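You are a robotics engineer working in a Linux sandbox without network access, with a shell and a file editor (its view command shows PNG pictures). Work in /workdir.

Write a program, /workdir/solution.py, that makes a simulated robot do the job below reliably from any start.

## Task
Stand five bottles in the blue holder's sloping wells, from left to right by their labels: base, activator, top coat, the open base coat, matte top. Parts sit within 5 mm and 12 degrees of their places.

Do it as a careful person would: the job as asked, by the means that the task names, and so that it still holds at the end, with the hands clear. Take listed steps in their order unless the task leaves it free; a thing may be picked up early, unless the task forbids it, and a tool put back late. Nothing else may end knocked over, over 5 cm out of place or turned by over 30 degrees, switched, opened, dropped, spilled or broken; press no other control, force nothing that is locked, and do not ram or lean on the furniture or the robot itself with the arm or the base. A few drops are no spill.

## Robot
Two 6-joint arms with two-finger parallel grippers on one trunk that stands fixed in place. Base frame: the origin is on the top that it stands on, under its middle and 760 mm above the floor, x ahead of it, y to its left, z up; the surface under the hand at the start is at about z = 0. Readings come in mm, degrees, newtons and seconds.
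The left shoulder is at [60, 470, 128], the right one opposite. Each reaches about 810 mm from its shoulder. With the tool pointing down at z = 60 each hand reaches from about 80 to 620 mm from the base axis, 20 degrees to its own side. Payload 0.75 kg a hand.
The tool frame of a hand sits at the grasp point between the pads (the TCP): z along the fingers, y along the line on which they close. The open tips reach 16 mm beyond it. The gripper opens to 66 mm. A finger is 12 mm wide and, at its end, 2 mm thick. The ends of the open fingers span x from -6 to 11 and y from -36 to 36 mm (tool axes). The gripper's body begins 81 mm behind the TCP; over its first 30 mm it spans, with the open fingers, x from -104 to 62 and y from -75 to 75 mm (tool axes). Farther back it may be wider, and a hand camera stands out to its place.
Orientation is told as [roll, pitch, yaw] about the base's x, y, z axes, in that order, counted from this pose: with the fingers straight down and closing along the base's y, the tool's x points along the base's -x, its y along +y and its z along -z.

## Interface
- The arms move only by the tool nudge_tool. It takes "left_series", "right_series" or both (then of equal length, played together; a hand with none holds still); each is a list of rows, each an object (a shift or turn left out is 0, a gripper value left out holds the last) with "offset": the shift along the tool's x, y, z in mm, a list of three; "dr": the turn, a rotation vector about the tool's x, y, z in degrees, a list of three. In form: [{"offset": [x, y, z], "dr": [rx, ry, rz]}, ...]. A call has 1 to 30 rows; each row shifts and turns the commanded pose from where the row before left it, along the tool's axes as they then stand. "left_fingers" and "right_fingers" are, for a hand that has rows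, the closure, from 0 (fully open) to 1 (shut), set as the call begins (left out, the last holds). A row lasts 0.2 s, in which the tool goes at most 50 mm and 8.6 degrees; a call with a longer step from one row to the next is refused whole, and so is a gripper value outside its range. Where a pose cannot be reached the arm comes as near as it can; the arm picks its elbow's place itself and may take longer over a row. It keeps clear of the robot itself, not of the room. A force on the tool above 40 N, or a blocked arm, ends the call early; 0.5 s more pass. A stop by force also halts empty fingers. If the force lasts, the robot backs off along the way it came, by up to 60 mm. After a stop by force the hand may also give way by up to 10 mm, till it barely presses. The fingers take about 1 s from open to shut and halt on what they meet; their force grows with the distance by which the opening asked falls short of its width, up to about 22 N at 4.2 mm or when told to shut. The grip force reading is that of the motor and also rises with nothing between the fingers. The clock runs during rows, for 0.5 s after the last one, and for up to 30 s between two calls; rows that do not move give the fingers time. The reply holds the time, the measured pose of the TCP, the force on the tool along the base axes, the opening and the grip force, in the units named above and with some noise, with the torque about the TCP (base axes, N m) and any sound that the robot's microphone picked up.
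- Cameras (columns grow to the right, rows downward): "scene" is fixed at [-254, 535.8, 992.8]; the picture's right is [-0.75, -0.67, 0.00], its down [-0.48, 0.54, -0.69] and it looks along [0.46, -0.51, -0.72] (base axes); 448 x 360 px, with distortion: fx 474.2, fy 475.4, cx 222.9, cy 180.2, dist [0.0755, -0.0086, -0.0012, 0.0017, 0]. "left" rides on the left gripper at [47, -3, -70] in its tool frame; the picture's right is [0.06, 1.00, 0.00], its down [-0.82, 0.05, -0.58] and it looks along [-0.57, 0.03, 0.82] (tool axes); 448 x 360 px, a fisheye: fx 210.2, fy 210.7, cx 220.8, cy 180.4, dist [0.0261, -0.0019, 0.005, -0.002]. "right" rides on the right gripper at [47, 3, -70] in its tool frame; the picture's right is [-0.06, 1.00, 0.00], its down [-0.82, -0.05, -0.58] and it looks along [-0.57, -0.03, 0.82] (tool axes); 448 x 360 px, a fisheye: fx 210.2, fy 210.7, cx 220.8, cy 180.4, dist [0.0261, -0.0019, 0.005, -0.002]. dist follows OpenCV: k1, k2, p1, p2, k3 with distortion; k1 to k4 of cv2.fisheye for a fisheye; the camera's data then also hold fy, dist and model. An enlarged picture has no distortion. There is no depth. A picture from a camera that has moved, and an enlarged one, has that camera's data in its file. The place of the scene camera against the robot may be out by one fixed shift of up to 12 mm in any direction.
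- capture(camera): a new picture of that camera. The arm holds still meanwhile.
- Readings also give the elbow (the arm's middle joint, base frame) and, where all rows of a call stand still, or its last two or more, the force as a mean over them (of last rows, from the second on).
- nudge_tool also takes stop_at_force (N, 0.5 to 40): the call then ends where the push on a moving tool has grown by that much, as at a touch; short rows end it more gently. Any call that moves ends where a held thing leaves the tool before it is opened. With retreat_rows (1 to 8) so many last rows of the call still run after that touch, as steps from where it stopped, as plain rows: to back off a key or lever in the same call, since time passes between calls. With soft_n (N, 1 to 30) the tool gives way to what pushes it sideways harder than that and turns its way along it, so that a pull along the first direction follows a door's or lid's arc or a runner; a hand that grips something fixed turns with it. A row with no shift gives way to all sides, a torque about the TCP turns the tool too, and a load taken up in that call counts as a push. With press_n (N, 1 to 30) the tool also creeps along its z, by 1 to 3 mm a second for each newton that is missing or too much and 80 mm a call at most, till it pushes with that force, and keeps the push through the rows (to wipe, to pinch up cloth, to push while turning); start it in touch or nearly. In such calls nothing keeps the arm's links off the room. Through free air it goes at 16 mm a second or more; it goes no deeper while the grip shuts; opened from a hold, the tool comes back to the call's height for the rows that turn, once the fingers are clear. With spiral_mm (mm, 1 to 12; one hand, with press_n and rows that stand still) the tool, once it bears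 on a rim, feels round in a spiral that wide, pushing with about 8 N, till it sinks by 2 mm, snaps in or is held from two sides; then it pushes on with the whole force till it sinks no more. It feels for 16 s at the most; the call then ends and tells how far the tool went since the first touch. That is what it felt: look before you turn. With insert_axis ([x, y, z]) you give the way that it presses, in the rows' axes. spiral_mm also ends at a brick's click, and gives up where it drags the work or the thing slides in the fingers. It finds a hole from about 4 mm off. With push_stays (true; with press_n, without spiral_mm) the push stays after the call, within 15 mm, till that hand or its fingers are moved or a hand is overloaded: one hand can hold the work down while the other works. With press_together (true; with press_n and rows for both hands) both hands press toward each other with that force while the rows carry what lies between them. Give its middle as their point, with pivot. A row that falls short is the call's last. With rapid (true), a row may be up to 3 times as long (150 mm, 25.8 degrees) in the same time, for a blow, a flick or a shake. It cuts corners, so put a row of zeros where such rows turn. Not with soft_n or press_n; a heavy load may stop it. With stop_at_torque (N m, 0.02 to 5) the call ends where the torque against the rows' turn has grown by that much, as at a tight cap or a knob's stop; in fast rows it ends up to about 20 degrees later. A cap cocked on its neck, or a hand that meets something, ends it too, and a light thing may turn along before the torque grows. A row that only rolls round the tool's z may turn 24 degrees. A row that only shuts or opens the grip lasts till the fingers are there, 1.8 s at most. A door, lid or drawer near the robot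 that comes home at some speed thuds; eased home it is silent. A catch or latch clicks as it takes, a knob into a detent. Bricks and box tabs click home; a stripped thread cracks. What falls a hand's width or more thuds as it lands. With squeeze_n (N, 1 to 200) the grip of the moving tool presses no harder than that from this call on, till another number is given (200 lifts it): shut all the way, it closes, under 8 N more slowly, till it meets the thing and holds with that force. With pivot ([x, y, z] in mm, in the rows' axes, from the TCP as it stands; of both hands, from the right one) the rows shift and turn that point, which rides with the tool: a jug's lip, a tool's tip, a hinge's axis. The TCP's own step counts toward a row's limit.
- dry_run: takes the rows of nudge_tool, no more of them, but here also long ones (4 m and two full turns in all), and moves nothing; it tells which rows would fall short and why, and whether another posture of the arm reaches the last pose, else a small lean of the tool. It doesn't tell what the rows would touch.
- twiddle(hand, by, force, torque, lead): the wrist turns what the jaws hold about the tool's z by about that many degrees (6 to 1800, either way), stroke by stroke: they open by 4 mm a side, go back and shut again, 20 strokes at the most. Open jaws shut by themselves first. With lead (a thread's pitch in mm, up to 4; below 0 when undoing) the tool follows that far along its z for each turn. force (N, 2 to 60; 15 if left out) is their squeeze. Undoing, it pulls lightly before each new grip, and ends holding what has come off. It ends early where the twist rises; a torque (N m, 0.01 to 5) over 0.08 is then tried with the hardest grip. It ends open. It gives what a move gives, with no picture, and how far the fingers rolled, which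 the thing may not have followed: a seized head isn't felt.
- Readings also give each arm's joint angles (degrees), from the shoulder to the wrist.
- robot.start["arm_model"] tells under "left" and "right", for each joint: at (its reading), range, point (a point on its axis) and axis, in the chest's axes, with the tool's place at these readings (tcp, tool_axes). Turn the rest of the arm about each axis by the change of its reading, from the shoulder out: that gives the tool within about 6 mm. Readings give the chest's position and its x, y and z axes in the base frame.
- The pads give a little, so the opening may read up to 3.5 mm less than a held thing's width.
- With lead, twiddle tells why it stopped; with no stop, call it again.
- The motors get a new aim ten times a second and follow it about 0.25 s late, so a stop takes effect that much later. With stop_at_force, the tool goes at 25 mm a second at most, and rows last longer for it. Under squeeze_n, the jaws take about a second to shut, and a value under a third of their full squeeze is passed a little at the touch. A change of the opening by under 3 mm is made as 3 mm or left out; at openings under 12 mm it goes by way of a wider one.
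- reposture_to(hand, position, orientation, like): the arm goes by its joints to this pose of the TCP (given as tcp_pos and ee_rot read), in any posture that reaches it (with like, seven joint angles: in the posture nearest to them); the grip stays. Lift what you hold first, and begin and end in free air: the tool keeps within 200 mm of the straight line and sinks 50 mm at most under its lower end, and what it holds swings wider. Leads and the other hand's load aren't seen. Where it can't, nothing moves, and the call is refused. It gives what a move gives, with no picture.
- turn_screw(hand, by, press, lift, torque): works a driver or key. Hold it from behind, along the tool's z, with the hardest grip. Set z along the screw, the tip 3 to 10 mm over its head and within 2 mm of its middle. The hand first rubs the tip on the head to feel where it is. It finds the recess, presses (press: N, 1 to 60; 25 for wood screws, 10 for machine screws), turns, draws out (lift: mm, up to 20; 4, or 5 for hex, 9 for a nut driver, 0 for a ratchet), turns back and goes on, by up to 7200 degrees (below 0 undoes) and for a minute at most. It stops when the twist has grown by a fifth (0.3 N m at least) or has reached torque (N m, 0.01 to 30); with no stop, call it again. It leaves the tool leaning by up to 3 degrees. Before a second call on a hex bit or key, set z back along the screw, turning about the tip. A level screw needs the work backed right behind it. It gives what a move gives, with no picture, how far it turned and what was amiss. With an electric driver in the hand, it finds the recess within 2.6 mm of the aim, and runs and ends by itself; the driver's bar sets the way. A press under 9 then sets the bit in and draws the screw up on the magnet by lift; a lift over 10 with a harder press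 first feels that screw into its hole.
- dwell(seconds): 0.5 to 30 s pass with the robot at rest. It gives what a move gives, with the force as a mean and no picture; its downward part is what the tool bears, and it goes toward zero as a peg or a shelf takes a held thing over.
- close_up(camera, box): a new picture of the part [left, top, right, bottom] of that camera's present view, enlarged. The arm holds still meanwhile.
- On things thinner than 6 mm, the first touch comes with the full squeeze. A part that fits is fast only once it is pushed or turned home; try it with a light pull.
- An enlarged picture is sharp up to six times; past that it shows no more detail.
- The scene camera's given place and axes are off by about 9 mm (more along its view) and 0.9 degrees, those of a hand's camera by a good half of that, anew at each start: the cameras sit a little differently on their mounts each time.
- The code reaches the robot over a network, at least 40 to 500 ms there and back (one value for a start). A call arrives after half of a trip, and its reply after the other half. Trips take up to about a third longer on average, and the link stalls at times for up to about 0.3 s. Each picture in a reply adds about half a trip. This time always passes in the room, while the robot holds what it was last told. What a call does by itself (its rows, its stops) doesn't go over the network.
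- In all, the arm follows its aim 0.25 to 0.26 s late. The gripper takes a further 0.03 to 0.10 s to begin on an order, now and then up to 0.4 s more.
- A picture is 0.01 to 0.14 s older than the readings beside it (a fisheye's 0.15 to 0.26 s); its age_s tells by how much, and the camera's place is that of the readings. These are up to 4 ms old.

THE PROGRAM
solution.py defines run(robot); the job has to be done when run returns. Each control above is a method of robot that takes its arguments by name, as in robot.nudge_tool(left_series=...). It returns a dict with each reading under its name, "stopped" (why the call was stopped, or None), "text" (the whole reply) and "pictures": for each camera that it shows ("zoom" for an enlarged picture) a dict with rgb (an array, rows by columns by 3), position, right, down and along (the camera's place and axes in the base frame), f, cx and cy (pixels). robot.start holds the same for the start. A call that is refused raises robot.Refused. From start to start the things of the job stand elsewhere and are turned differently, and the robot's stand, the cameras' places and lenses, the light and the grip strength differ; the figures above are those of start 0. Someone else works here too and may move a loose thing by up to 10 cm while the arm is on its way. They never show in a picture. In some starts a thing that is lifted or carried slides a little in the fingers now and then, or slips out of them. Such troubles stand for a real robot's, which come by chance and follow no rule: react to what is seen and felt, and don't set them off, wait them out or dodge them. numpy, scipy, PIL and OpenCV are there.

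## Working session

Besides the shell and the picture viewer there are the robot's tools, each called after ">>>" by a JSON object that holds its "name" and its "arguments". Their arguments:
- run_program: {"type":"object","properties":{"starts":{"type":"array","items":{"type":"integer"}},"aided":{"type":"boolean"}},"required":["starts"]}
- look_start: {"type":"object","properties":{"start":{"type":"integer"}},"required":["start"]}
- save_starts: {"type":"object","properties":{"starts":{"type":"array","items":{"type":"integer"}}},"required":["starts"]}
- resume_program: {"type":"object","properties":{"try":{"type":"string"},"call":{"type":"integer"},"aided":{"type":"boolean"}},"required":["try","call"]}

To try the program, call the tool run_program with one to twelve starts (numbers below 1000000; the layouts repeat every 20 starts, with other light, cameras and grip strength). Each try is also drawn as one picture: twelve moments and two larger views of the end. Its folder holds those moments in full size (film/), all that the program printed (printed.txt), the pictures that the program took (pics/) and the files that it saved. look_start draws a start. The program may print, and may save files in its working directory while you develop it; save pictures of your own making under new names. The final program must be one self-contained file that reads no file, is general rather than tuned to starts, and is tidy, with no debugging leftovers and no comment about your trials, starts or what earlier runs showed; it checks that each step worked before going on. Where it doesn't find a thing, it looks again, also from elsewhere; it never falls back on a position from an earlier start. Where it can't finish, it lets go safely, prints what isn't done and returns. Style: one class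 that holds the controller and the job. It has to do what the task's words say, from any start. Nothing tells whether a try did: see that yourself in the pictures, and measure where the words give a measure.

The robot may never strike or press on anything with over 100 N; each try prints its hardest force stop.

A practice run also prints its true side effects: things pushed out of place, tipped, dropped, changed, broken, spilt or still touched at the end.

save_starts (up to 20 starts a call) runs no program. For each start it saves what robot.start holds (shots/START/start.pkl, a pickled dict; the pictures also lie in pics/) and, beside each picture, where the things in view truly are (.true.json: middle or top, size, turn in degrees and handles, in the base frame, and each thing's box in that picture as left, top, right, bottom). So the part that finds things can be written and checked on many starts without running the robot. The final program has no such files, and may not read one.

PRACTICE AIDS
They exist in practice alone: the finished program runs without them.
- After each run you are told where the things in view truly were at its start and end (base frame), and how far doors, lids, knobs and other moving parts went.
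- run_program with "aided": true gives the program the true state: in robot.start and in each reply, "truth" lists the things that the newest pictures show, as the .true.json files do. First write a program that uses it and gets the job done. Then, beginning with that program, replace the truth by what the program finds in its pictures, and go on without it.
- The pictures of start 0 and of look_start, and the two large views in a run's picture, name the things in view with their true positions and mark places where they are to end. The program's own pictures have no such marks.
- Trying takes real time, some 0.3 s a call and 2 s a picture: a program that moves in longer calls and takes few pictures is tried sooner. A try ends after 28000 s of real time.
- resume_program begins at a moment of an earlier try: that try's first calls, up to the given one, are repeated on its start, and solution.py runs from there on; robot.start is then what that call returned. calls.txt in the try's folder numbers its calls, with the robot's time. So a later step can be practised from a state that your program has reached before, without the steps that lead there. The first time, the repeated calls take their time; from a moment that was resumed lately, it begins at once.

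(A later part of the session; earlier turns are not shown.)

```bash
cd /workdir && wc -l main.py dev3.py && sed -n 1,420p main.py
```

```text
 1124 main.py
   81 dev3.py
 1205 total
"""Stands five nail-polish bottles in the sloping wells of the blue holder, ordered by their labels.

The hand cameras find the holder and the bottles, read the labels, and guide every grasp and every
insertion by the outlines that they see. Lengths are in mm, angles in degrees, poses are 4 x 4.
"""
from types import SimpleNamespace as Record

import cv2
import numpy as np
from numpy.linalg import inv, norm
from PIL import Image, ImageDraw, ImageFont
from scipy.spatial.transform import Rotation

X, Y, Z = np.eye(3)
TOOL_DOWN = np.diag([-1.0, 1.0, -1.0])
JOINTS = [0, 1, 3, 4, 5, 6]
EASY_POSTURE = np.array([50.0, 0, 90, 0, 90, 0])

# The holder: five hexagonal cells in a zigzag. Its frame lies in the middle of its top, with
# y toward the leftmost well and x the way that the wells lean.
CELL, HOLDER_TOP, RIM = 27.5, 30.0, (17.7, 18.65)
WELLS = np.array([[(-1) ** (k + 1) * CELL * 3 ** 0.5 / 4, (2 - k) * 1.5 * CELL, 0.0] for k in range(5)])
WELL_SLOPE, WELL_DEPTH = 25.0, 20.5

# The bottles. A bottle's frame lies in its foot, with z along it and its label facing -x.
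# waist: the cap's least radius, its height and its flare; grip: the height at which it is taken.
BODY = 14.3
PALE = Record(name="pale", top=76.3, band=31.0, waist=(7.4, 58.1, 1.23), grip=53.0, width=(11, 21))
DARK = Record(name="dark", top=75.0, band=31.6, waist=(7.5, 54.7, 1.67), grip=53.0, width=(11, 21))
OPEN = Record(name="open", top=52.5, band=31.6, waist=None, grip=49.0, width=(7, 16))
SHAPES = PALE, DARK, OPEN

# The labels from left to right: the bottle's shape, the printed word's width and height, and
# the angle from the word's field to the label's middle.
LABELS = {
    "base": Record(shape=PALE, size=(8.4, 2.65), aside=19),
    "activator": Record(shape=PALE, size=(18.8, 3.05), aside=19),
    "top coat": Record(shape=PALE, size=(16.7, 2.85), aside=19),
    "base coat": Record(shape=OPEN, size=(18.9, 2.85), aside=12),
    "matte top": Record(shape=DARK, size=(18.9, 2.85), aside=12),
}
PRINT_SCALE = 6  # pixels to the mm in an unrolled label

# Places from which the left hand looks over the table, and the right one in mirror image:
# TCP, azimuth and pitch.
STATIONS = [((175, 130, 175), 0, 20), ((300, 130, 200), -10, 25), ((220, 290, 210), 5, 15),
            ((190, 230, 210), -60, 15), ((350, 270, 200), -75, 15), ((250, 0, 200), -20, 20)]
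LOW_THINGS, TALL_THINGS = 40.0, 85.0  # heights of the table's clutter and of bottles

# Outline of a fingertip as its camera sees it: pairs of points (x, y from the pad, z) in tool axes.
FINGER_EDGES = np.array([[[4.9, 0.0, 16.2], [-4.9, -0.1, 15.9]],
                         [[-4.9, -0.1, 15.9], [-15.4, 3.0, -14.1]],
                         [[11.2, 15.4, -14.1], [5.0, 1.9, 15.9]]])
# The camera and the gripper's body: middle and half size of their boxes in tool axes.
HAND_BOXES = np.array([[[45, 0, -72], [18, 20, 17]], [[-21, 0, -111], [83, 75, 30]]], float)
HAND_CORNERS = np.vstack([middle + half * CORNERS for middle, half in HAND_BOXES])

# Colour weights whose value rises across each kind of edge, going outward.
TO_BRIGHT, FROM_ORANGE, TO_BLUE = np.array([[1 / 3, 1 / 3, 1 / 3], [-0.7, 0, 0.7], [0, 0.5, 1.2]])


def unit(v):
    return v / norm(v, axis=-1, keepdims=True)


def turn(vector):
    """Rotation matrix of a rotation vector."""
    return Rotation.from_rotvec(vector, degrees=True).as_matrix()


def turn_of(matrix):
    """Rotation vector of a rotation matrix."""
    return Rotation.from_matrix(matrix).as_rotvec(degrees=True)


def swing(a, b):
    """The smallest rotation that takes direction a to direction b."""
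    return Rotation.align_vectors([b], [a])[0].as_matrix()


def angle(a, b):
    return np.degrees(np.arccos(np.clip(unit(a) @ unit(b), -1, 1)))


def azimuth_of(v):
    return np.degrees(np.arctan2(v[1], v[0]))


def heading(azimuth):
    """Level unit vectors toward the azimuths."""
    a = np.radians(azimuth)
    return np.stack([np.cos(a), np.sin(a), 0 * a], -1)


def wrapped(degrees):
    return (degrees + 180) % 360 - 180


def frame(p=(0, 0, 0), rot=np.eye(3)):
    pose = np.eye(4)
    pose[:3, :3], pose[:3, 3] = rot, p
    return pose


def shifted(pose, by):
    return frame(pose[:3, 3] + by, pose[:3, :3])


def apply(pose, points):
    return np.asarray(points, float) @ pose[:3, :3].T + pose[:3, 3]


def twist(a, b):
    """Shift and turn from pose a to pose b, in base axes."""
    return np.r_[b[:3, 3] - a[:3, 3], turn_of(b[:3, :3] @ a[:3, :3].T)]


def twisted(pose, by):
    return frame(pose[:3, 3] + by[:3], turn(by[3:]) @ pose[:3, :3])


def distance(a, b):
    return norm(a[:3, 3] - b[:3, 3])


def around(centre, radius):
    return centre + radius * np.r_[np.eye(3), -np.eye(3)]


def pointing(azimuth, pitch):
    """Tool axes: pointing down, then raised by pitch toward azimuth, with the pads upright."""
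    return turn(azimuth * Z) @ turn(-pitch * Y) @ TOOL_DOWN


def project(view, points):
    """Pixels of points (..., 3); those behind the camera fall outside the picture."""
    x, y, z = np.moveaxis((points - view.pose[:3, 3]) @ view.pose[:3, :3], -1, 0)
    if view.dist is None:
        scale = 1 / np.maximum(z, 1e-3)
    else:
        r = np.maximum(np.hypot(x, y), 1e-9)
        theta = np.minimum(np.arctan2(r, z), 1.5)
        scale = theta * np.polyval([*view.dist[::-1], 1], theta ** 2) / r
    return np.stack([view.cx + view.fx * x * scale, view.cy + view.fy * y * scale], -1)


def sample(image, uv, outside=np.nan):
    """Image values at pixels uv (rows, columns, 2)."""
    uv = np.clip(uv, -9, 9999).astype(np.float32)
    return cv2.remap(image, uv[..., 0], uv[..., 1], cv2.INTER_LINEAR, borderValue=(outside,) * 4)


def blur(image, sigma):
    return cv2.GaussianBlur(image, (0, 0), sigma)


class BottleRacker:
    """Controls both arms and does the job. A step that does not work out raises RuntimeError."""

    def __init__(self, robot):
        self.robot = robot
        self.arms = [self.make_arm(name) for name in ("left", "right")]
        self.words = {label: self.print_word(label) for label in LABELS}
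        self.holder = None
        self.bottles = []
        self.mishap = False
        self.take_readings(robot.start)
        for arm in self.arms:
            arm.command = arm.read.copy()
            arm.given_mount = inv(arm.read) @ self.given_pose(robot.start["pictures"][arm.name])
            arm.mount = arm.given_mount.copy()

    # ------------------------------------------------------------------ kinematics

    def make_arm(self, name):
        start, side = self.robot.start, 1 if name == "left" else -1
        model = start["arm_model"][name]
        chest = frame(start["chest position"], np.array(start["chest axes"]).T)
        tool_axes = Rotation.from_matrix(np.array(model["tool_axes"]).T).as_matrix()
        return Record(
            name=name, side=side, park=frame([240, 370 * side, 210], TOOL_DOWN),
            at=np.array(model["at"])[JOINTS], limits=np.array(model["range"])[JOINTS],
            pivots=apply(chest, np.array(model["point"])[JOINTS]),
            axes=unit(np.array(model["axis"])[JOINTS] @ chest[:3, :3].T),
            tool=chest @ frame(model["tcp"], tool_axes),
            lens=self.make_view(start["pictures"][name], np.eye(4)),
            # The bottle that the hand carries, and that bottle's pose in tool axes.
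            load=None, hold=None,
            # Tilt of the real tool against its reading, in axes that turn with the first joint.
            lean=np.zeros(3),
            # How far each joint's command must lead to move it up or down against friction.
            lead_up=np.array([0.17, 0.3, 0.55, 0.08, 0.05, 0.2]),
            lead_down=np.array([-0.17, -1.2, -0.35, -0.08, -0.4, -0.2]))

    @staticmethod
    def forward(arm, q):
        """Tool poses (n, 4, 4) and Jacobians (n, 6, 6; per degree) for joint angles (n, 6)."""
        rot, shift = np.tile(np.eye(3), (len(q), 1, 1)), np.zeros((len(q), 3))
        axes, pivots = [], []
        for axis, pivot, by in zip(arm.axes, arm.pivots, (q - arm.at).T):
            axes.append(rot @ axis)
            pivots.append(rot @ pivot + shift)
            rot = rot @ turn(by[:, None] * axis)
            shift = pivots[-1] - rot @ pivot
        poses = np.tile(np.eye(4), (len(q), 1, 1))
        poses[:, :3, :3], poses[:, :3, 3] = rot @ arm.tool[:3, :3], rot @ arm.tool[:3, 3] + shift
        axes = np.stack(axes, 1)
        linear = np.cross(axes, poses[:, None, :3, 3] - np.stack(pivots, 1)) * np.pi / 180
        return poses, np.concatenate([linear, axes], 2).transpose(0, 2, 1)

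    @staticmethod
    def joint_step(jacobians, twists, damping):
        weight = np.array([1, 1, 1, 3.5, 3.5, 3.5])
        j = jacobians * weight[:, None]
        jt = np.swapaxes(j, -1, -2)
        return np.linalg.solve(jt @ j + damping ** 2 * np.eye(6), jt @ (twists * weight)[..., None])[..., 0]

    def inverse(self, arm, poses, seed=EASY_POSTURE):
        """Joint angles for tool poses, and how far each pose is missed."""
        poses = np.array(poses)
        q = np.zeros((len(poses), 6)) + seed
        for _ in range(40):
            now, jacobians = self.forward(arm, q)
            error = np.c_[poses[:, :3, 3] - now[:, :3, 3],
                          turn_of(poses[:, :3, :3] @ now[:, :3, :3].transpose(0, 2, 1))]
            miss = norm(error * [1, 1, 1, 3.5, 3.5, 3.5], axis=1)
            if miss.max() < 0.02:
                break
            step = self.joint_step(jacobians, error, 0.15)
            step *= np.minimum(1, 15 / (abs(step).max(1, keepdims=True) + 1e-9))
            q = np.clip(q + step, *arm.limits.T)
        return q, miss

    def strain(self, arm, poses):
        """0 for an easy pose; 1 and more near a joint's end, a stretched elbow or a straight wrist."""
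        q, miss = self.inverse(arm, [self.as_read(arm, pose) for pose in poses])
        room = np.minimum(q - arm.limits[:, 0], arm.limits[:, 1] - q).min(1)
        return np.max([(50 - q[:, 2]) / 26, (q[:, 2] - 140) / 18, (45 - q[:, 4]) / 25,
                       (abs(q[:, 3]) - 60) / 30, (20 - room) / 14, miss], 0)

    @staticmethod
    def lean_at(arm, pose):
        return turn(turn(azimuth_of(pose[:3, 3] - arm.pivots[0]) * Z) @ arm.lean)

    def as_read(self, arm, real):
        return frame(real[:3, 3], self.lean_at(arm, real).T @ real[:3, :3])

    def pose_of(self, arm):
        return frame(arm.read[:3, 3], self.lean_at(arm, arm.read) @ arm.read[:3, :3])

    # ------------------------------------------------------------------ room for the hand

    def balls(self, but=None):
        """Middles and radii of balls that fill the known bottles."""
        rows = [[*apply(bottle.pose, h * Z), radius] for bottle in self.bottles if bottle is not but
                for h, radius in ((12, 15), (26, 14.5), (45, 9), (57, 9), (68, 10))
                if h < (bottle.shape or DARK).top]
        rows = np.array(rows or [[0, 0, -999, 0]])
        return rows[:, :3], rows[:, 3]

    def clearance(self, pose, opening, but=None):
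        """Room between the hand and the bottles, but for the one that it handles."""
        middles, radii = self.balls(but)
        points = apply(inv(pose), middles)
        x, y, back = points[:, 0], points[:, 1], 16 - points[:, 2]
        fingers = np.max([-back, (abs(y) - opening / 2 - 2 - 0.45 * back) / 1.1,
                          (x - 5 - 0.2 * back) / 1.02, (-x - 5 - 0.35 * back) / 1.06], 0)
        boxes = norm(np.maximum(abs(points - HAND_BOXES[:, :1]) - HAND_BOXES[:, 1:], 0), axis=2).min(0)
        return (np.minimum(fingers, boxes) - radii).min()

    def load_clearance(self, arm, pose):
        middles, radii = self.balls(arm.load)
        own = apply(pose @ arm.hold, np.outer([-5, 10, 25, 45], Z))
        return (norm(own[:, None] - middles, axis=2) - radii - BODY).min()

    @staticmethod
    def lowest(arm, pose):
        """Height of the lowest point of the hand and its load."""
        heights = [*apply(pose, HAND_CORNERS)[:, 2], apply(pose, 18 * Z)[2]]
        if arm.load:
            bottle = pose @ arm.hold
            heights.append(bottle[2, 3] - BODY * norm(bottle[:2, 2]))
        return min(heights)

    def cost(self, arm, stages, opening, but):
        """How awkward each option is; an option is a list of poses. Infinite where it cannot be done."""
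        poses = [pose for stage in stages for pose in stage]
        strain = self.strain(arm, poses)
        room = np.array([self.clearance(pose, opening, but) for pose in poses])
        height = np.array([apply(pose, HAND_CORNERS)[:, 2].min() for pose in poses])
        cost = (1.5 * strain ** 2 + (np.maximum(20 - room, 0) / 10) ** 2
                + np.maximum(LOW_THINGS + 10 - height, 0) / 15)
        cost[(strain > 0.9) | (room < 1) | (height < 15)] = np.inf
        return cost.reshape(len(stages), -1).max(1)

    # ------------------------------------------------------------------ motion

    def take_readings(self, reply):
        for arm in self.arms:
            rot = Rotation.from_euler("xyz", reply[f"{arm.name}_ee_rot"], degrees=True).as_matrix()
            arm.gap = reply[f"{arm.name}_finger_gap"]
            arm.q = np.array(reply[f"{arm.name}_joint angles"])[JOINTS]
            self.note_pose(arm, frame(reply[f"{arm.name}_tcp_pos"], rot @ TOOL_DOWN))

    def note_pose(self, arm, read):
        arm.read = read
        arm.q = self.inverse(arm, [read], arm.q)[0][0]
        if arm.load:
            arm.load.pose = self.pose_of(arm) @ arm.hold

    def lead_of(self, arm):
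        """How far the joints' commands now lie from the joints."""
        return self.joint_step(self.forward(arm, arm.q[None])[1][0], twist(arm.read, arm.command), 0.1)

    @staticmethod
    def rows_through(poses):
        steps = [inv(a) @ b for a, b in zip(poses, poses[1:])]
        return [{"offset": step[:3, 3].tolist(), "dr": turn_of(step[:3, :3]).tolist()} for step in steps]

    def send(self, arm, commands, opening=None):
        """Plays commanded tool poses as rows."""
        poses = [arm.command]
        for command in commands:
            last, size = poses[-1], twist(poses[-1], command)
            count = int(max(norm(size[:3]) / 48, norm(size[3:]) / 8.3)) + 1
            poses += [twisted(last, size * (k + 1) / count) for k in range(count)]
        for first in range(0, len(poses) - 1, 30):
            part = poses[first:first + 31]
            arguments = {f"{arm.name}_series": self.rows_through(part)}
            if opening is not None:
                arguments[f"{arm.name}_fingers"] = float(np.clip(1 - opening / 66, 0, 1))
            reply = self.robot.nudge_tool(**arguments)
            self.take_readings(reply)
            arm.command = part[-1]
            off = twist(arm.read, arm.command)
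            if reply["stopped"] or norm(off[:3]) > 35 or norm(off[3:]) > 6:
                arm.command = arm.read.copy()
                raise RuntimeError(f"the {arm.name} arm was stopped: {reply['stopped'] or 'it fell short'}")

    def follow(self, arm, path, opening=None):
        """Moves the real tool through the poses, leading each joint by what its friction takes."""
        path = [self.as_read(arm, pose) for pose in path]
        angles, miss = self.inverse(arm, path)
        if miss.max() > 3:
            raise RuntimeError(f"the {arm.name} arm cannot reach along its way")
        start, q, lead, way = arm.q, arm.q, self.lead_of(arm), np.zeros(6)
        commands = []
        for pose, goal, jacobian in zip(path, angles, self.forward(arm, angles)[1]):
            step = goal - q
            moves = abs(step) > [0.03, 0.06, 0.1, 0.1, 0.1, 0.15]
            lead = np.where(moves, np.where(step > 0, np.maximum(arm.lead_up, lead),
                                            np.minimum(arm.lead_down, lead)), lead)
            q, way = np.where(moves, goal, q), np.where(moves, np.sign(step), way)
            commands.append(twisted(pose, jacobian @ (lead + q - goal)))
            lead = np.clip(lead, arm.lead_down, arm.lead_up)
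        self.send(arm, commands + commands[-1:], opening)
        self.learn_friction(arm, way * (abs(arm.q - start) > 0.15))

    def learn_friction(self, arm, way):
        """Takes over the leads that a move ended with; way is the joints' last direction, or 0."""
        lead = self.lead_of(arm)
        arm.lead_up += 0.7 * (lead - arm.lead_up) * ((way > 0) | (lead > arm.lead_up))
        arm.lead_down += 0.7 * (lead - arm.lead_down) * ((way < 0) | (lead < arm.lead_down))
        band, widest = arm.lead_up - arm.lead_down, np.array([0.8, 2.6, 1.8, 0.6, 1.2, 0.9])
        excess = band - np.clip(band, 0.15 * widest, widest)
        upward = np.where(way == 0, 2 * lead > arm.lead_up + arm.lead_down, way > 0)
        arm.lead_down += excess * upward
        arm.lead_up -= excess * ~upward

    @staticmethod
    def line(arm, a, b, speed):
        """Poses, one a row, of a gentle straight move that turns the way that the wrist allows."""
        easy = -EASY_POSTURE[0] * arm.side
        yaw = np.diff([wrapped(azimuth_of(pose[:3, 1]) - 90 - easy) for pose in (a, b)])[0]
        rest = twist(a, frame(b[:3, 3], turn(-yaw * Z) @ b[:3, :3]))
        seconds = max(norm(rest[:3]), 4 * np.hypot(yaw, norm(rest[3:]))) / speed
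        shares = (1 - np.cos(np.linspace(0, np.pi, int(seconds * 7.5) + 2)[1:])) / 2
        return [twisted(twisted(a, share * rest), np.r_[0, 0, 0, share * yaw * Z]) for share in shares]

    def glide(self, arm, goal, speed):
        self.follow(arm, self.line(arm, self.pose_of(arm), goal, speed))

    def set_fingers(self, arm, opening):
        """Opens or shuts the fingers while the arm rests without pressing."""
        self.follow(arm, [self.pose_of(arm)] * 6, opening)

    def route(self, arm, goal):
        """The way up, across and down to the goal; a load goes low where no bottle is in its way."""
        start, speed = self.pose_of(arm), 110 if arm.load else 190
        for height in np.array([LOW_THINGS, TALL_THINGS][not arm.load:]) + 18:
            a, b = (shifted(pose, max(height - self.lowest(arm, pose), 0) * Z) for pose in (start, goal))
            across = self.line(arm, a, b, speed)
            if not arm.load or min(min(self.load_clearance(arm, pose), self.clearance(pose, arm.gap, arm.load))
                                   for pose in across) > 22:
                break
        return self.line(arm, start, a, 0.7 * speed) + across + self.line(arm, b, goal, 0.7 * speed)

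    def travel(self, arm, goal, then=(), opening=None):
        """Goes to the goal with the other arm parked. False, with no move, if the arm could not get
        there and on through the poses that are to follow."""
        for other in self.arms:
            if other is not arm and distance(other.read, other.park) > 30:
                self.park(other)
        path = self.route(arm, goal)
        checked = path[::-(len(path) // 20 + 1)][::-1] + list(then)
        if self.strain(arm, checked).max() > 1.15:
            return False
        rows = self.rows_through([arm.command] + [self.as_read(arm, pose) for pose in checked])
        if "would fall short" in self.robot.dry_run(**{f"{arm.name}_series": rows})["text"]:
            return False
        self.follow(arm, path, opening)
        return True

    def park(self, arm):
        self.follow(arm, self.route(arm, arm.park), None if arm.load else 66)

    def visit(self, arm, station):
        place, azimuth, pitch = station
        goal = frame(np.multiply(place, [1, arm.side, 1]), pointing(azimuth * arm.side, pitch))
```

```bash
cd /workdir && sed -n 420,800p main.py
```

```text
        goal = frame(np.multiply(place, [1, arm.side, 1]), pointing(azimuth * arm.side, pitch))
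        return self.travel(arm, goal, opening=None if arm.load else 66)

    def go_and_see(self, point, azimuths, back):
        """Points an empty hand at the point from about one of the azimuths; gives its arm, or None."""
        options = []
        for arm in self.arms:
            choices = [(azimuth, pitch) for azimuth in azimuths for pitch in (40, 30)]
            poses = [frame(point, pointing(*choice)) @ frame(-back * Z) for choice in choices]
            poses = [shifted(pose, max(TALL_THINGS + 18 - self.lowest(arm, pose), 0) * Z) for pose in poses]
            for (azimuth, pitch), pose, strain in zip(choices, poses, self.strain(arm, poses)):
                if strain < 0.9:
                    options.append((strain + abs(azimuth - azimuths[0]) / 40 + (40 - pitch) / 40
                                    + distance(pose, arm.read) / 900, arm, pose))
        for _, arm, pose in sorted(options, key=lambda option: option[0])[:6]:
            if self.travel(arm, pose, opening=66):
                return arm
        return None

    # ------------------------------------------------------------------ pictures

    @staticmethod
    def given_pose(picture):
        axes = np.c_[picture["right"], picture["down"], picture["along"]]
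        return frame(picture["position"], Rotation.from_matrix(axes).as_matrix())

    @staticmethod
    def make_view(picture, pose):
        return Record(pose=pose, fx=picture["f"], fy=picture.get("fy", picture["f"]), cx=picture["cx"],
                      cy=picture["cy"], dist=picture["dist"] if picture.get("model") == "fisheye" else None,
                      rgb=blur(picture["rgb"].astype(np.float32), 0.7))

    def look(self, arm, points=None):
        """A picture of the hand's camera: the whole view, or enlarged to hold the points."""
        if points is None:
            picture = self.robot.capture(camera=arm.name)["pictures"][arm.name]
        else:
            arm.lens.pose = self.pose_of(arm) @ arm.mount
            size = np.array(arm.lens.rgb.shape[1::-1])
            uv = np.clip(project(arm.lens, np.array(points)), 0, size)
            low, high = np.minimum(uv.min(0), size - 30), np.maximum(uv.max(0), 30)
            box = [float(v) for v in (*np.minimum(low, high - 30), *np.maximum(high, low + 30))]
            picture = self.robot.close_up(camera=arm.name, box=box)["pictures"]["zoom"]
        self.note_pose(arm, self.given_pose(picture) @ inv(arm.given_mount))
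        view = self.make_view(picture, self.pose_of(arm) @ arm.mount)
        view.arm = arm
        return view

    @staticmethod
    def box_of(pose, shape, margin):
        return np.vstack([around(apply(pose, h * Z), radius + margin)
                          for h, radius in ((8, BODY), (shape.top - 6, 9))])

    @staticmethod
    def cover(view, bottles=(), fingers=True):
        """Mask of the picture's parts that the fingers and these bottles hide."""
        mask, solids = np.zeros(view.rgb.shape[:2], np.uint8), []
        if fingers:
            edges = FINGER_EDGES + [0, view.arm.gap / 2, 0]
            tips, back = edges[[1, 2], [0, 1]], edges[[1, 2], [1, 0]]
            finger = np.vstack([edges[0]] + [tips + share * (back - tips) for share in (0, 1, 2, 2.6)])
            solids += [apply(view.pose @ inv(view.arm.mount), finger * [1, side, 1]) for side in (1, -1)]
        ring = heading(np.arange(0, 360, 20))
        for bottle in bottles:
            solids += [apply(bottle.pose, np.r_[radius * ring + low * Z, radius * ring + high * Z])
                       for radius, low, high in ((BODY, 0, 38), (9.5, 38, (bottle.shape or DARK).top))]
        for solid in solids:
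            solid = solid[(solid - view.pose[:3, 3]) @ view.pose[:3, 2] > 5]
            if len(solid) > 2:
                corners = np.clip(project(view, solid), -9999, 9999).astype(np.int32)
                cv2.fillConvexPoly(mask, cv2.convexHull(corners), 1)
        return cv2.dilate(mask, np.ones((9, 9))).astype(np.float32)

    # ------------------------------------------------------------------ spotting things in a whole view

    def tones(self, view, bottles):
        """How black and how blue each pixel is (0 to 1) against the cloth; NaN where it is hidden."""
        hidden = self.cover(view, bottles) > 0
        rows, columns = np.indices(hidden.shape)
        hidden |= np.hypot(columns - view.cx, rows - view.cy) > 1.08 * view.fx
        rgb = (view.rgb + 4) / np.median(view.rgb[~hidden], 0)
        blue = np.clip((rgb[..., 2] / rgb[..., :2].mean(2) - 1.35) / 0.35, 0, 1) * (rgb[..., 0] < 0.45)
        black = np.clip((0.6 - rgb.max(2)) / 0.22, 0, 1) * (1 - blur(blue, 1.0))
        return [np.where(hidden, np.nan, tone).astype(np.float32) for tone in (black, blue)]

    @staticmethod
    def places_showing(view, tone, height, pitch):
        """Points of the work area, at this height, where the picture has the tone."""
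        grid = np.stack(np.meshgrid(np.arange(90, 560, pitch), np.arange(-400, 400, pitch), [height]), -1)
        return grid[sample(tone, project(view, grid[:, :, 0])) > 0.4, 0]

    def spot_holder(self, view):
        """Rough pose of the holder, where its cells cover the most blue; None if it does not show."""
        blue = self.tones(view, self.bottles)[1]
        places = self.places_showing(view, blur(np.nan_to_num(blue), 8) * 2, HOLDER_TOP, 4)
        points = (WELLS[:, None] + heading(np.arange(30, 390, 60)) * (CELL - 5)).reshape(-1, 3)
        points = np.r_[points, points - 0.8 * HOLDER_TOP * Z]
        best, guess = 0.55, None
        for yaw in range(-75, 76, 5) if len(places) else ():
            seen = sample(blue, project(view, places[:, None] + points @ turn(yaw * Z).T))
            score = np.nan_to_num(seen, nan=0.4).mean(1)
            if score.max() > best:
                best, guess = score.max(), frame(places[score.argmax()], turn(yaw * Z))
        return guess

    @staticmethod
    def likeness(view, black, feet, axis):
        """How well (up to 1) each shape, at each foot, explains the picture's black; one row a shape."""
        toward = view.pose[:3, 3] - feet
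        toward = unit(toward - np.outer(toward @ axis, axis))[:, None]
        across = np.cross(axis, toward)

        def blackness(angles, radius, heights):
            a, h = (grid.reshape(-1, 1) for grid in np.meshgrid(np.radians(angles), heights))
            points = feet[:, None] + radius * (np.cos(a) * toward + np.sin(a) * across) + h * axis
            return np.nan_to_num(sample(black, project(view, points)), nan=0.5).mean(1)

        front = [-55, -28, 0, 28, 55]
        body = blackness(front, 13, [6, 12, 18, 25])
        body -= 0.6 * blackness([-90, 90], 20, [4, 14, 24, 32]) + 0.4 * blackness(front, 20, [-5])
        shoulder = blackness([-75, -40, 0, 40, 75], 12, [35.5])
        cap = blackness([-90, 0, 90], 4, [56, 63, 70])
        cap_alone = cap - blackness([-90, 90], 15, [60, 70])
        return 0.6 * body + 0.2 * np.array([1 - shoulder + cap_alone, shoulder + cap_alone, shoulder + 1 - cap])

    def spot_bottles(self, view, axes, near=None):
        """Rough poses and shapes of what may be bottles with one of these axes, the likeliest first."""
        black = self.tones(view, [bottle for bottle in self.bottles if bottle.seated])[0]
        middles = self.places_showing(view, blur(np.nan_to_num(black), 2) * 2, BODY, 3)
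        if near is not None:
            middles = middles[norm(middles[:, :2] - near[:2], axis=1) < 65]
        if not len(middles):
            return []
        scores = np.array([self.likeness(view, black, middles - BODY * axis, axis) for axis in axes])
        spots = []
        while scores.max() > 0.55 and len(spots) < 14:
            axis, shape, place = np.unravel_index(scores.argmax(), scores.shape)
            pose = frame(middles[place] - BODY * axes[axis], swing(Z, axes[axis]))
            spots.append(Record(pose=pose, shape=SHAPES[shape], score=scores.max()))
            hidden = sample(self.cover(view, spots[-1:], fingers=False), project(view, middles[None]))[0] > 0
            scores[..., hidden | (norm(middles - middles[place], axis=1) < 2 * BODY)] = 0
        return spots

    # ------------------------------------------------------------------ outlines and their fit

    @staticmethod
    def edge(points, along, outward, colours):
        """Rows of an outline: point, direction of the edge, outward direction, colour weights."""
        return np.hstack(np.broadcast_arrays(points, along, outward, colours))

    def finger_outline(self, gap):
        rows = []
        for side in (1, -1):
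            for a, b in (FINGER_EDGES + [0, gap / 2, 0]) * [1, side, 1]:
                inside = np.array([0, side * (gap / 2 + 4), 0])
                outward = np.cross(b - a, a - HAND_BOXES[0, 0])
                rows.append(self.edge(a + np.linspace(0.12, 0.88, 14)[:, None] * (b - a), unit(b - a),
                                      unit(outward) * np.sign(outward @ (a - inside)), TO_BRIGHT))
        return np.vstack(rows)

    def holder_outline(self, eye):
        """The wells' rims and the edges of the top that face away from the eye."""
        radial = heading(np.arange(0, 360, 10))
        along = np.cross(Z, radial)
        rows = [self.edge(well + radial * [*RIM, 0], along, radial, TO_BLUE) for well in WELLS]
        for well in WELLS:
            for outward, direction in zip(radial[::6], along[::6]):
                middle = well + outward * CELL * 3 ** 0.5 / 2
                shared = norm(WELLS - (2 * middle - well), axis=1).min() < 1
                if not shared and unit(eye - middle) @ outward < -0.15:
                    rows.append(self.edge(middle + np.linspace(-11, 11, 8)[:, None] * direction,
                                          direction, outward, TO_BRIGHT))
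        return np.vstack(rows)

    def bottle_outline(self, shape, eye):
        """Silhouette and rings of a bottle, in its own frame, as they show from the eye."""
        facing = azimuth_of(eye)

        def flanks(h, r, slope):
            half = np.degrees(np.arccos(np.clip((r + slope * (eye[2] - h)) / norm(eye[:2]), -1, 1)))
            return [self.edge(out * r[:, None] + h[:, None] * Z, out * slope[:, None] + Z, out, TO_BRIGHT)
                    for out in (heading(facing + half), heading(facing - half))]

        def ring(h, r, colours, outward=None, middle=0):
            out = heading(facing + middle + np.linspace(-65, 65, 22))
            return self.edge(out * r + h * Z, np.cross(Z, out), out if outward is None else outward, colours)

        def cap(h):
            narrowest, level, flare = shape.waist
            return narrowest + flare * ((h - level) / 15) ** 2, 2 * flare * (h - level) / 225

        h = np.linspace(4, 28, 18)
        rows = flanks(h, BODY + 0 * h, 0 * h) + [ring(shape.band, BODY, FROM_ORANGE, Z)]
        if shape.waist:
            h = np.linspace(48, 68, 12)
            rows += flanks(h, *cap(h))
        if shape is PALE:
            rows += [ring(2.0, BODY, TO_BRIGHT, -Z), ring(40.7, cap(40.7)[0], TO_BRIGHT, -Z),
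                     ring(shape.top, cap(shape.top)[0] - 0.45, TO_BRIGHT, middle=180)]
        else:
            a = np.radians(np.linspace(5, 35, 5))
            rows += flanks(32.1 + 3.5 * np.sin(a), BODY - 3.5 + 3.5 * np.cos(a), -np.tan(a))
            rows.append(ring(0.8, BODY - 0.3, TO_BRIGHT, -Z))
        return np.vstack(rows)

    @staticmethod
    def in_picture(view, pose, rows, mask):
        """The outline's visible rows, their pixels and their outward normals in the picture."""
        uv, ahead, out = (project(view, apply(pose, rows[:, :3] + 0.05 * by))
                          for by in (0, rows[:, 3:6], rows[:, 6:9]))
        normals = unit((ahead - uv)[:, ::-1] * [1, -1] + 1e-12)
        normals *= np.sign(((out - uv) * normals).sum(1))[:, None]
        shown = sample(mask, uv[None], 1.0)[0] < 0.01
        return rows[shown], uv[shown], normals[shown]

    @staticmethod
    def find_edges(view, uv, normals, colours, half):
        """Offset along each normal (pixels) and strength of the clearest edge of the right kind."""
        s = np.arange(-half - 1.5, half + 1.6, 0.5)
        lines = uv[:, None] + s[:, None] * normals[:, None]
        sideways = normals[:, None, ::-1] * [1.5, -1.5]
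        profile = sum(sample(view.rgb, lines + k * sideways) for k in (-1, 0, 1)) / 3
        profile = (profile * colours[:, None]).sum(2)
        rise, s = np.nan_to_num(profile[:, 4:] - profile[:, :-4]), s[2:-2]
        peaks = (rise[:, 1:-1] >= rise[:, :-2]) & (rise[:, 1:-1] > rise[:, 2:])
        best = (rise[:, 1:-1] * peaks / (1 + (s[1:-1] / half) ** 2)).argmax(1)
        index = np.arange(len(uv))
        before, peak, after = (rise[index, best + k] for k in range(3))
        fine = np.clip((before - after) / np.minimum(before - 2 * peak + after, -1e-6), -1, 1) / 4
        return s[best + 1] + fine, np.maximum(peak, 0) * peaks[index, best]

    def fit(self, view, guess, outline, spread, search, mask):
        """Pose of a thing from its edges, and the share of its outline that is borne out.

        outline(eye) gives the rows of edges; spread is the doubt of the guess in place and turn;
        search is how far to look for the thing across the line of sight first.
        """
        pose, eye = guess, view.pose[:3, 3]
        rows, uv, normals = self.in_picture(view, pose, outline(apply(inv(pose), eye)), mask)
        if len(rows) < 30:
            return guess, 0.0
        depth = (apply(pose, rows[:, :3].mean(0)) - eye) @ view.pose[:3, 2]
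        if search:
            reach = search * view.fx / depth
            pitch = max(2.0, reach / 30)
            shifts = np.stack(np.meshgrid(*[np.arange(-reach, reach + 1, pitch)] * 2), -1).reshape(-1, 1, 2)
            image = np.log(blur(view.rgb, pitch * 0.6) + 25)
            rise = sum(side * sample(image, uv + shifts + side * 1.5 * pitch * normals) for side in (1, -1))
            score = np.clip(np.nan_to_num((rise * rows[:, 9:]).sum(2)), -0.2, 0.4).sum(1)
            guess = pose = shifted(pose, view.pose[:3, :2] @ shifts[score.argmax(), 0] * depth / view.fx)
        firmness = np.diag(np.repeat(1 / np.array(spread, float), 3) ** 2)
        for half in (10, 8, 6, 4, 3, 2.5, 2.5):
            rows, uv, normals = self.in_picture(view, pose, outline(apply(inv(pose), eye)), mask)
            if len(rows) < 30:
                return guess, 0.0
            offsets, strength = self.find_edges(view, uv, normals, rows[:, 9:], half)
            points = apply(pose, rows[:, :3])
            moves = [np.broadcast_to(axis, points.shape) for axis in np.eye(3)]
            moves += [np.cross(axis, points - pose[:3, 3]) * np.pi / 180 for axis in np.eye(3)]
            jacobian = np.stack([((project(view, points + 0.01 * move) - uv) * normals).sum(1) * 100
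                                 for move in moves], 1)
            step, scale = np.zeros(6), half / 5
            for soften in (3, 2, 1, 1, 1):
                misfit = (offsets - jacobian @ step) / (scale * soften)
                weighted = jacobian.T * np.minimum(strength / 15, 1) / (1 + misfit ** 2) / (2 * scale) ** 2
                step = np.linalg.solve(weighted @ jacobian + firmness,
                                       weighted @ offsets - firmness @ twist(guess, pose))
            pose = twisted(pose, step)
        return pose, np.mean((abs(offsets - jacobian @ step) < 1.0) & (strength > 3))

    def fit_bottle(self, view, shape, guesses, spread, search):
        """The best fit from several guesses; a foot that is down in a well is left out."""
        def fit_from(guess):
            def outline(eye):
                rows = self.bottle_outline(shape, eye)
                points = apply(inv(self.holder) @ guess, rows[:, :3])
                return rows[(points[:, 2] > 1) | (norm(points[:, None, :2] - WELLS[:, :2], axis=2).min(1) > 30)]
            pose, share = self.fit(view, guess, outline, spread, search, mask)
            return frame(pose[:3, 3], swing(guess[:3, 2], pose[:3, 2]) @ guess[:3, :3]), share

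        mask = self.cover(view)
        return max(map(fit_from, guesses), key=lambda fit: fit[1])

    def level(self, view, pose):
        """Corrects the arm's lean by a thing that stands upright; gives the thing's corrected pose."""
        arm = view.arm
        if angle(pose[:3, 2], Z) > 9:
            return pose
        seen = inv(view.pose) @ pose
        arm.lean = arm.lean + turn(-azimuth_of(arm.read[:3, 3] - arm.pivots[0]) * Z) @ turn_of(swing(pose[:3, 2], Z))
        self.note_pose(arm, arm.read)
        view.pose = self.pose_of(arm) @ arm.mount
        return view.pose @ seen

    def calibrate_camera(self, arm):
        """Finds where the camera really sits against the fingertips."""
        self.park(arm)
        for station in STATIONS:
            view = self.look(arm, apply(self.pose_of(arm), [[0, y, z] for y in (-58, 58) for z in (45, -20)]))
            view.pose = arm.given_mount
            outline, mask = self.finger_outline(arm.gap), self.cover(view, fingers=False)
            fits = [self.fit(view, frame(view.pose[:3, 2] * depth), lambda eye: outline, (6, 0.15), 14, mask)
                    for depth in (-16, -8, 0, 8, 16)]
            fingers, share = max(fits, key=lambda fit: fit[1])
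            if share > 0.7:
                arm.mount = inv(fingers) @ arm.given_mount
                return
            self.visit(arm, station)
        raise RuntimeError(f"the {arm.name} camera does not make out its fingertips")

    # ------------------------------------------------------------------ the holder

    def well_pose(self, number, height=-WELL_DEPTH, back=0.0):
        """Pose of a bottle whose foot is this far above the rim and this far off the lower wall."""
        return self.holder @ frame(WELLS[number], turn(WELL_SLOPE * Y)) @ frame([-back, 0, height])

    def measure_holder(self, view, guess, search):
        mask = self.cover(view, [bottle for bottle in self.bottles if bottle.seated or bottle is view.arm.load])
        pose, share = self.fit(view, guess, self.holder_outline, (6, 2), search, mask)
        if share < 0.6 or angle(pose[:3, 2], Z) > 9:
            return False
        self.holder = self.level(view, pose)
        for bottle in self.bottles:
            if bottle.seated:
                bottle.pose = self.well_pose(bottle.number)
        return True

    def sight_holder(self, arm):
        """Measures the whole holder from where the hand is."""
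        guess = self.spot_holder(self.look(arm))
        return guess is not None and self.measure_holder(
            self.look(arm, np.vstack([around(well, 45) for well in apply(guess, WELLS)])), guess, 15)

    def find_holder(self, arms):
        for station in STATIONS[1:]:
            for arm in arms:
                if self.visit(arm, station) and self.sight_holder(arm):
                    return
        raise RuntimeError("the holder was not found")

    # ------------------------------------------------------------------ labels

    @staticmethod
    def strokes(image, sigma):
        return blur(image, sigma * PRINT_SCALE) - blur(image, 0.6 * PRINT_SCALE)

    def print_word(self, label):
        """The label's word as it is printed, at the left of a field that is the same for all."""
        font, field = ImageFont.load_default(100), np.array([23.0, 5.2])
        left, _, right, _ = font.getbbox(label, anchor="ls", stroke_width=2)
        scale = np.array([right - left, 74]) / LABELS[label].size
        image = Image.new("L", tuple((field * scale).astype(int)))
        ImageDraw.Draw(image).text((2 * scale[0] - left, 3.8 * scale[1]), label, 255, font, "ls", stroke_width=2)
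        size = tuple((field * PRINT_SCALE).astype(int))
        return self.strokes(cv2.resize(np.float32(image), size, interpolation=cv2.INTER_AREA), 0.35)

    @staticmethod
    def unrolled(view, pose, radius, arcs, heights):
        """The picture on a cylinder round the bottle, at these arcs (mm) from the side that faces the eye."""
        ring = heading(azimuth_of(apply(inv(pose), view.pose[:3, 3])) + np.degrees(arcs / BODY)) * radius
        return sample(view.rgb, project(view, apply(pose, ring + np.multiply.outer(heights, Z)[:, None])), 0)

    def read_label(self, view, bottle):
        """The label whose word shows, or None; turns the bottle's frame to the label."""
        arcs, heights = np.arange(-20, 20, 1 / PRINT_SCALE), np.arange(28.6, 19.4, -1 / PRINT_SCALE)
        strip = self.strokes(self.unrolled(view, bottle.pose, BODY, arcs, heights)[..., 1].copy(), 0.25)
        matches = {label: cv2.matchTemplate(strip, word, cv2.TM_CCOEFF_NORMED).max(0)
                   for label, word in self.words.items()}
        label, second = sorted(matches, key=lambda label: -matches[label].max())[:2]
        if matches[label].max() < max(0.7, matches[second].max() + 0.08) or LABELS[label].shape is not bottle.shape:
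            return None
        middle = np.degrees(arcs[matches[label].argmax() + self.words[label].shape[1] // 2] / BODY)
        facing = azimuth_of(apply(inv(bottle.pose), view.pose[:3, 3])) + middle + LABELS[label].aside
        bottle.pose = bottle.pose @ frame(rot=turn((facing - 180) * Z))
        return label

    def has_colours(self, view, pose, shape):
        """Whether band, shoulder and cap have the colours of this shape."""
        def colour(radius, heights, arc=9):
            patch = self.unrolled(view, pose, radius, np.linspace(-arc, arc, 15), np.array(heights, float))
            return np.median(patch.reshape(-1, 3), 0) + 4
```

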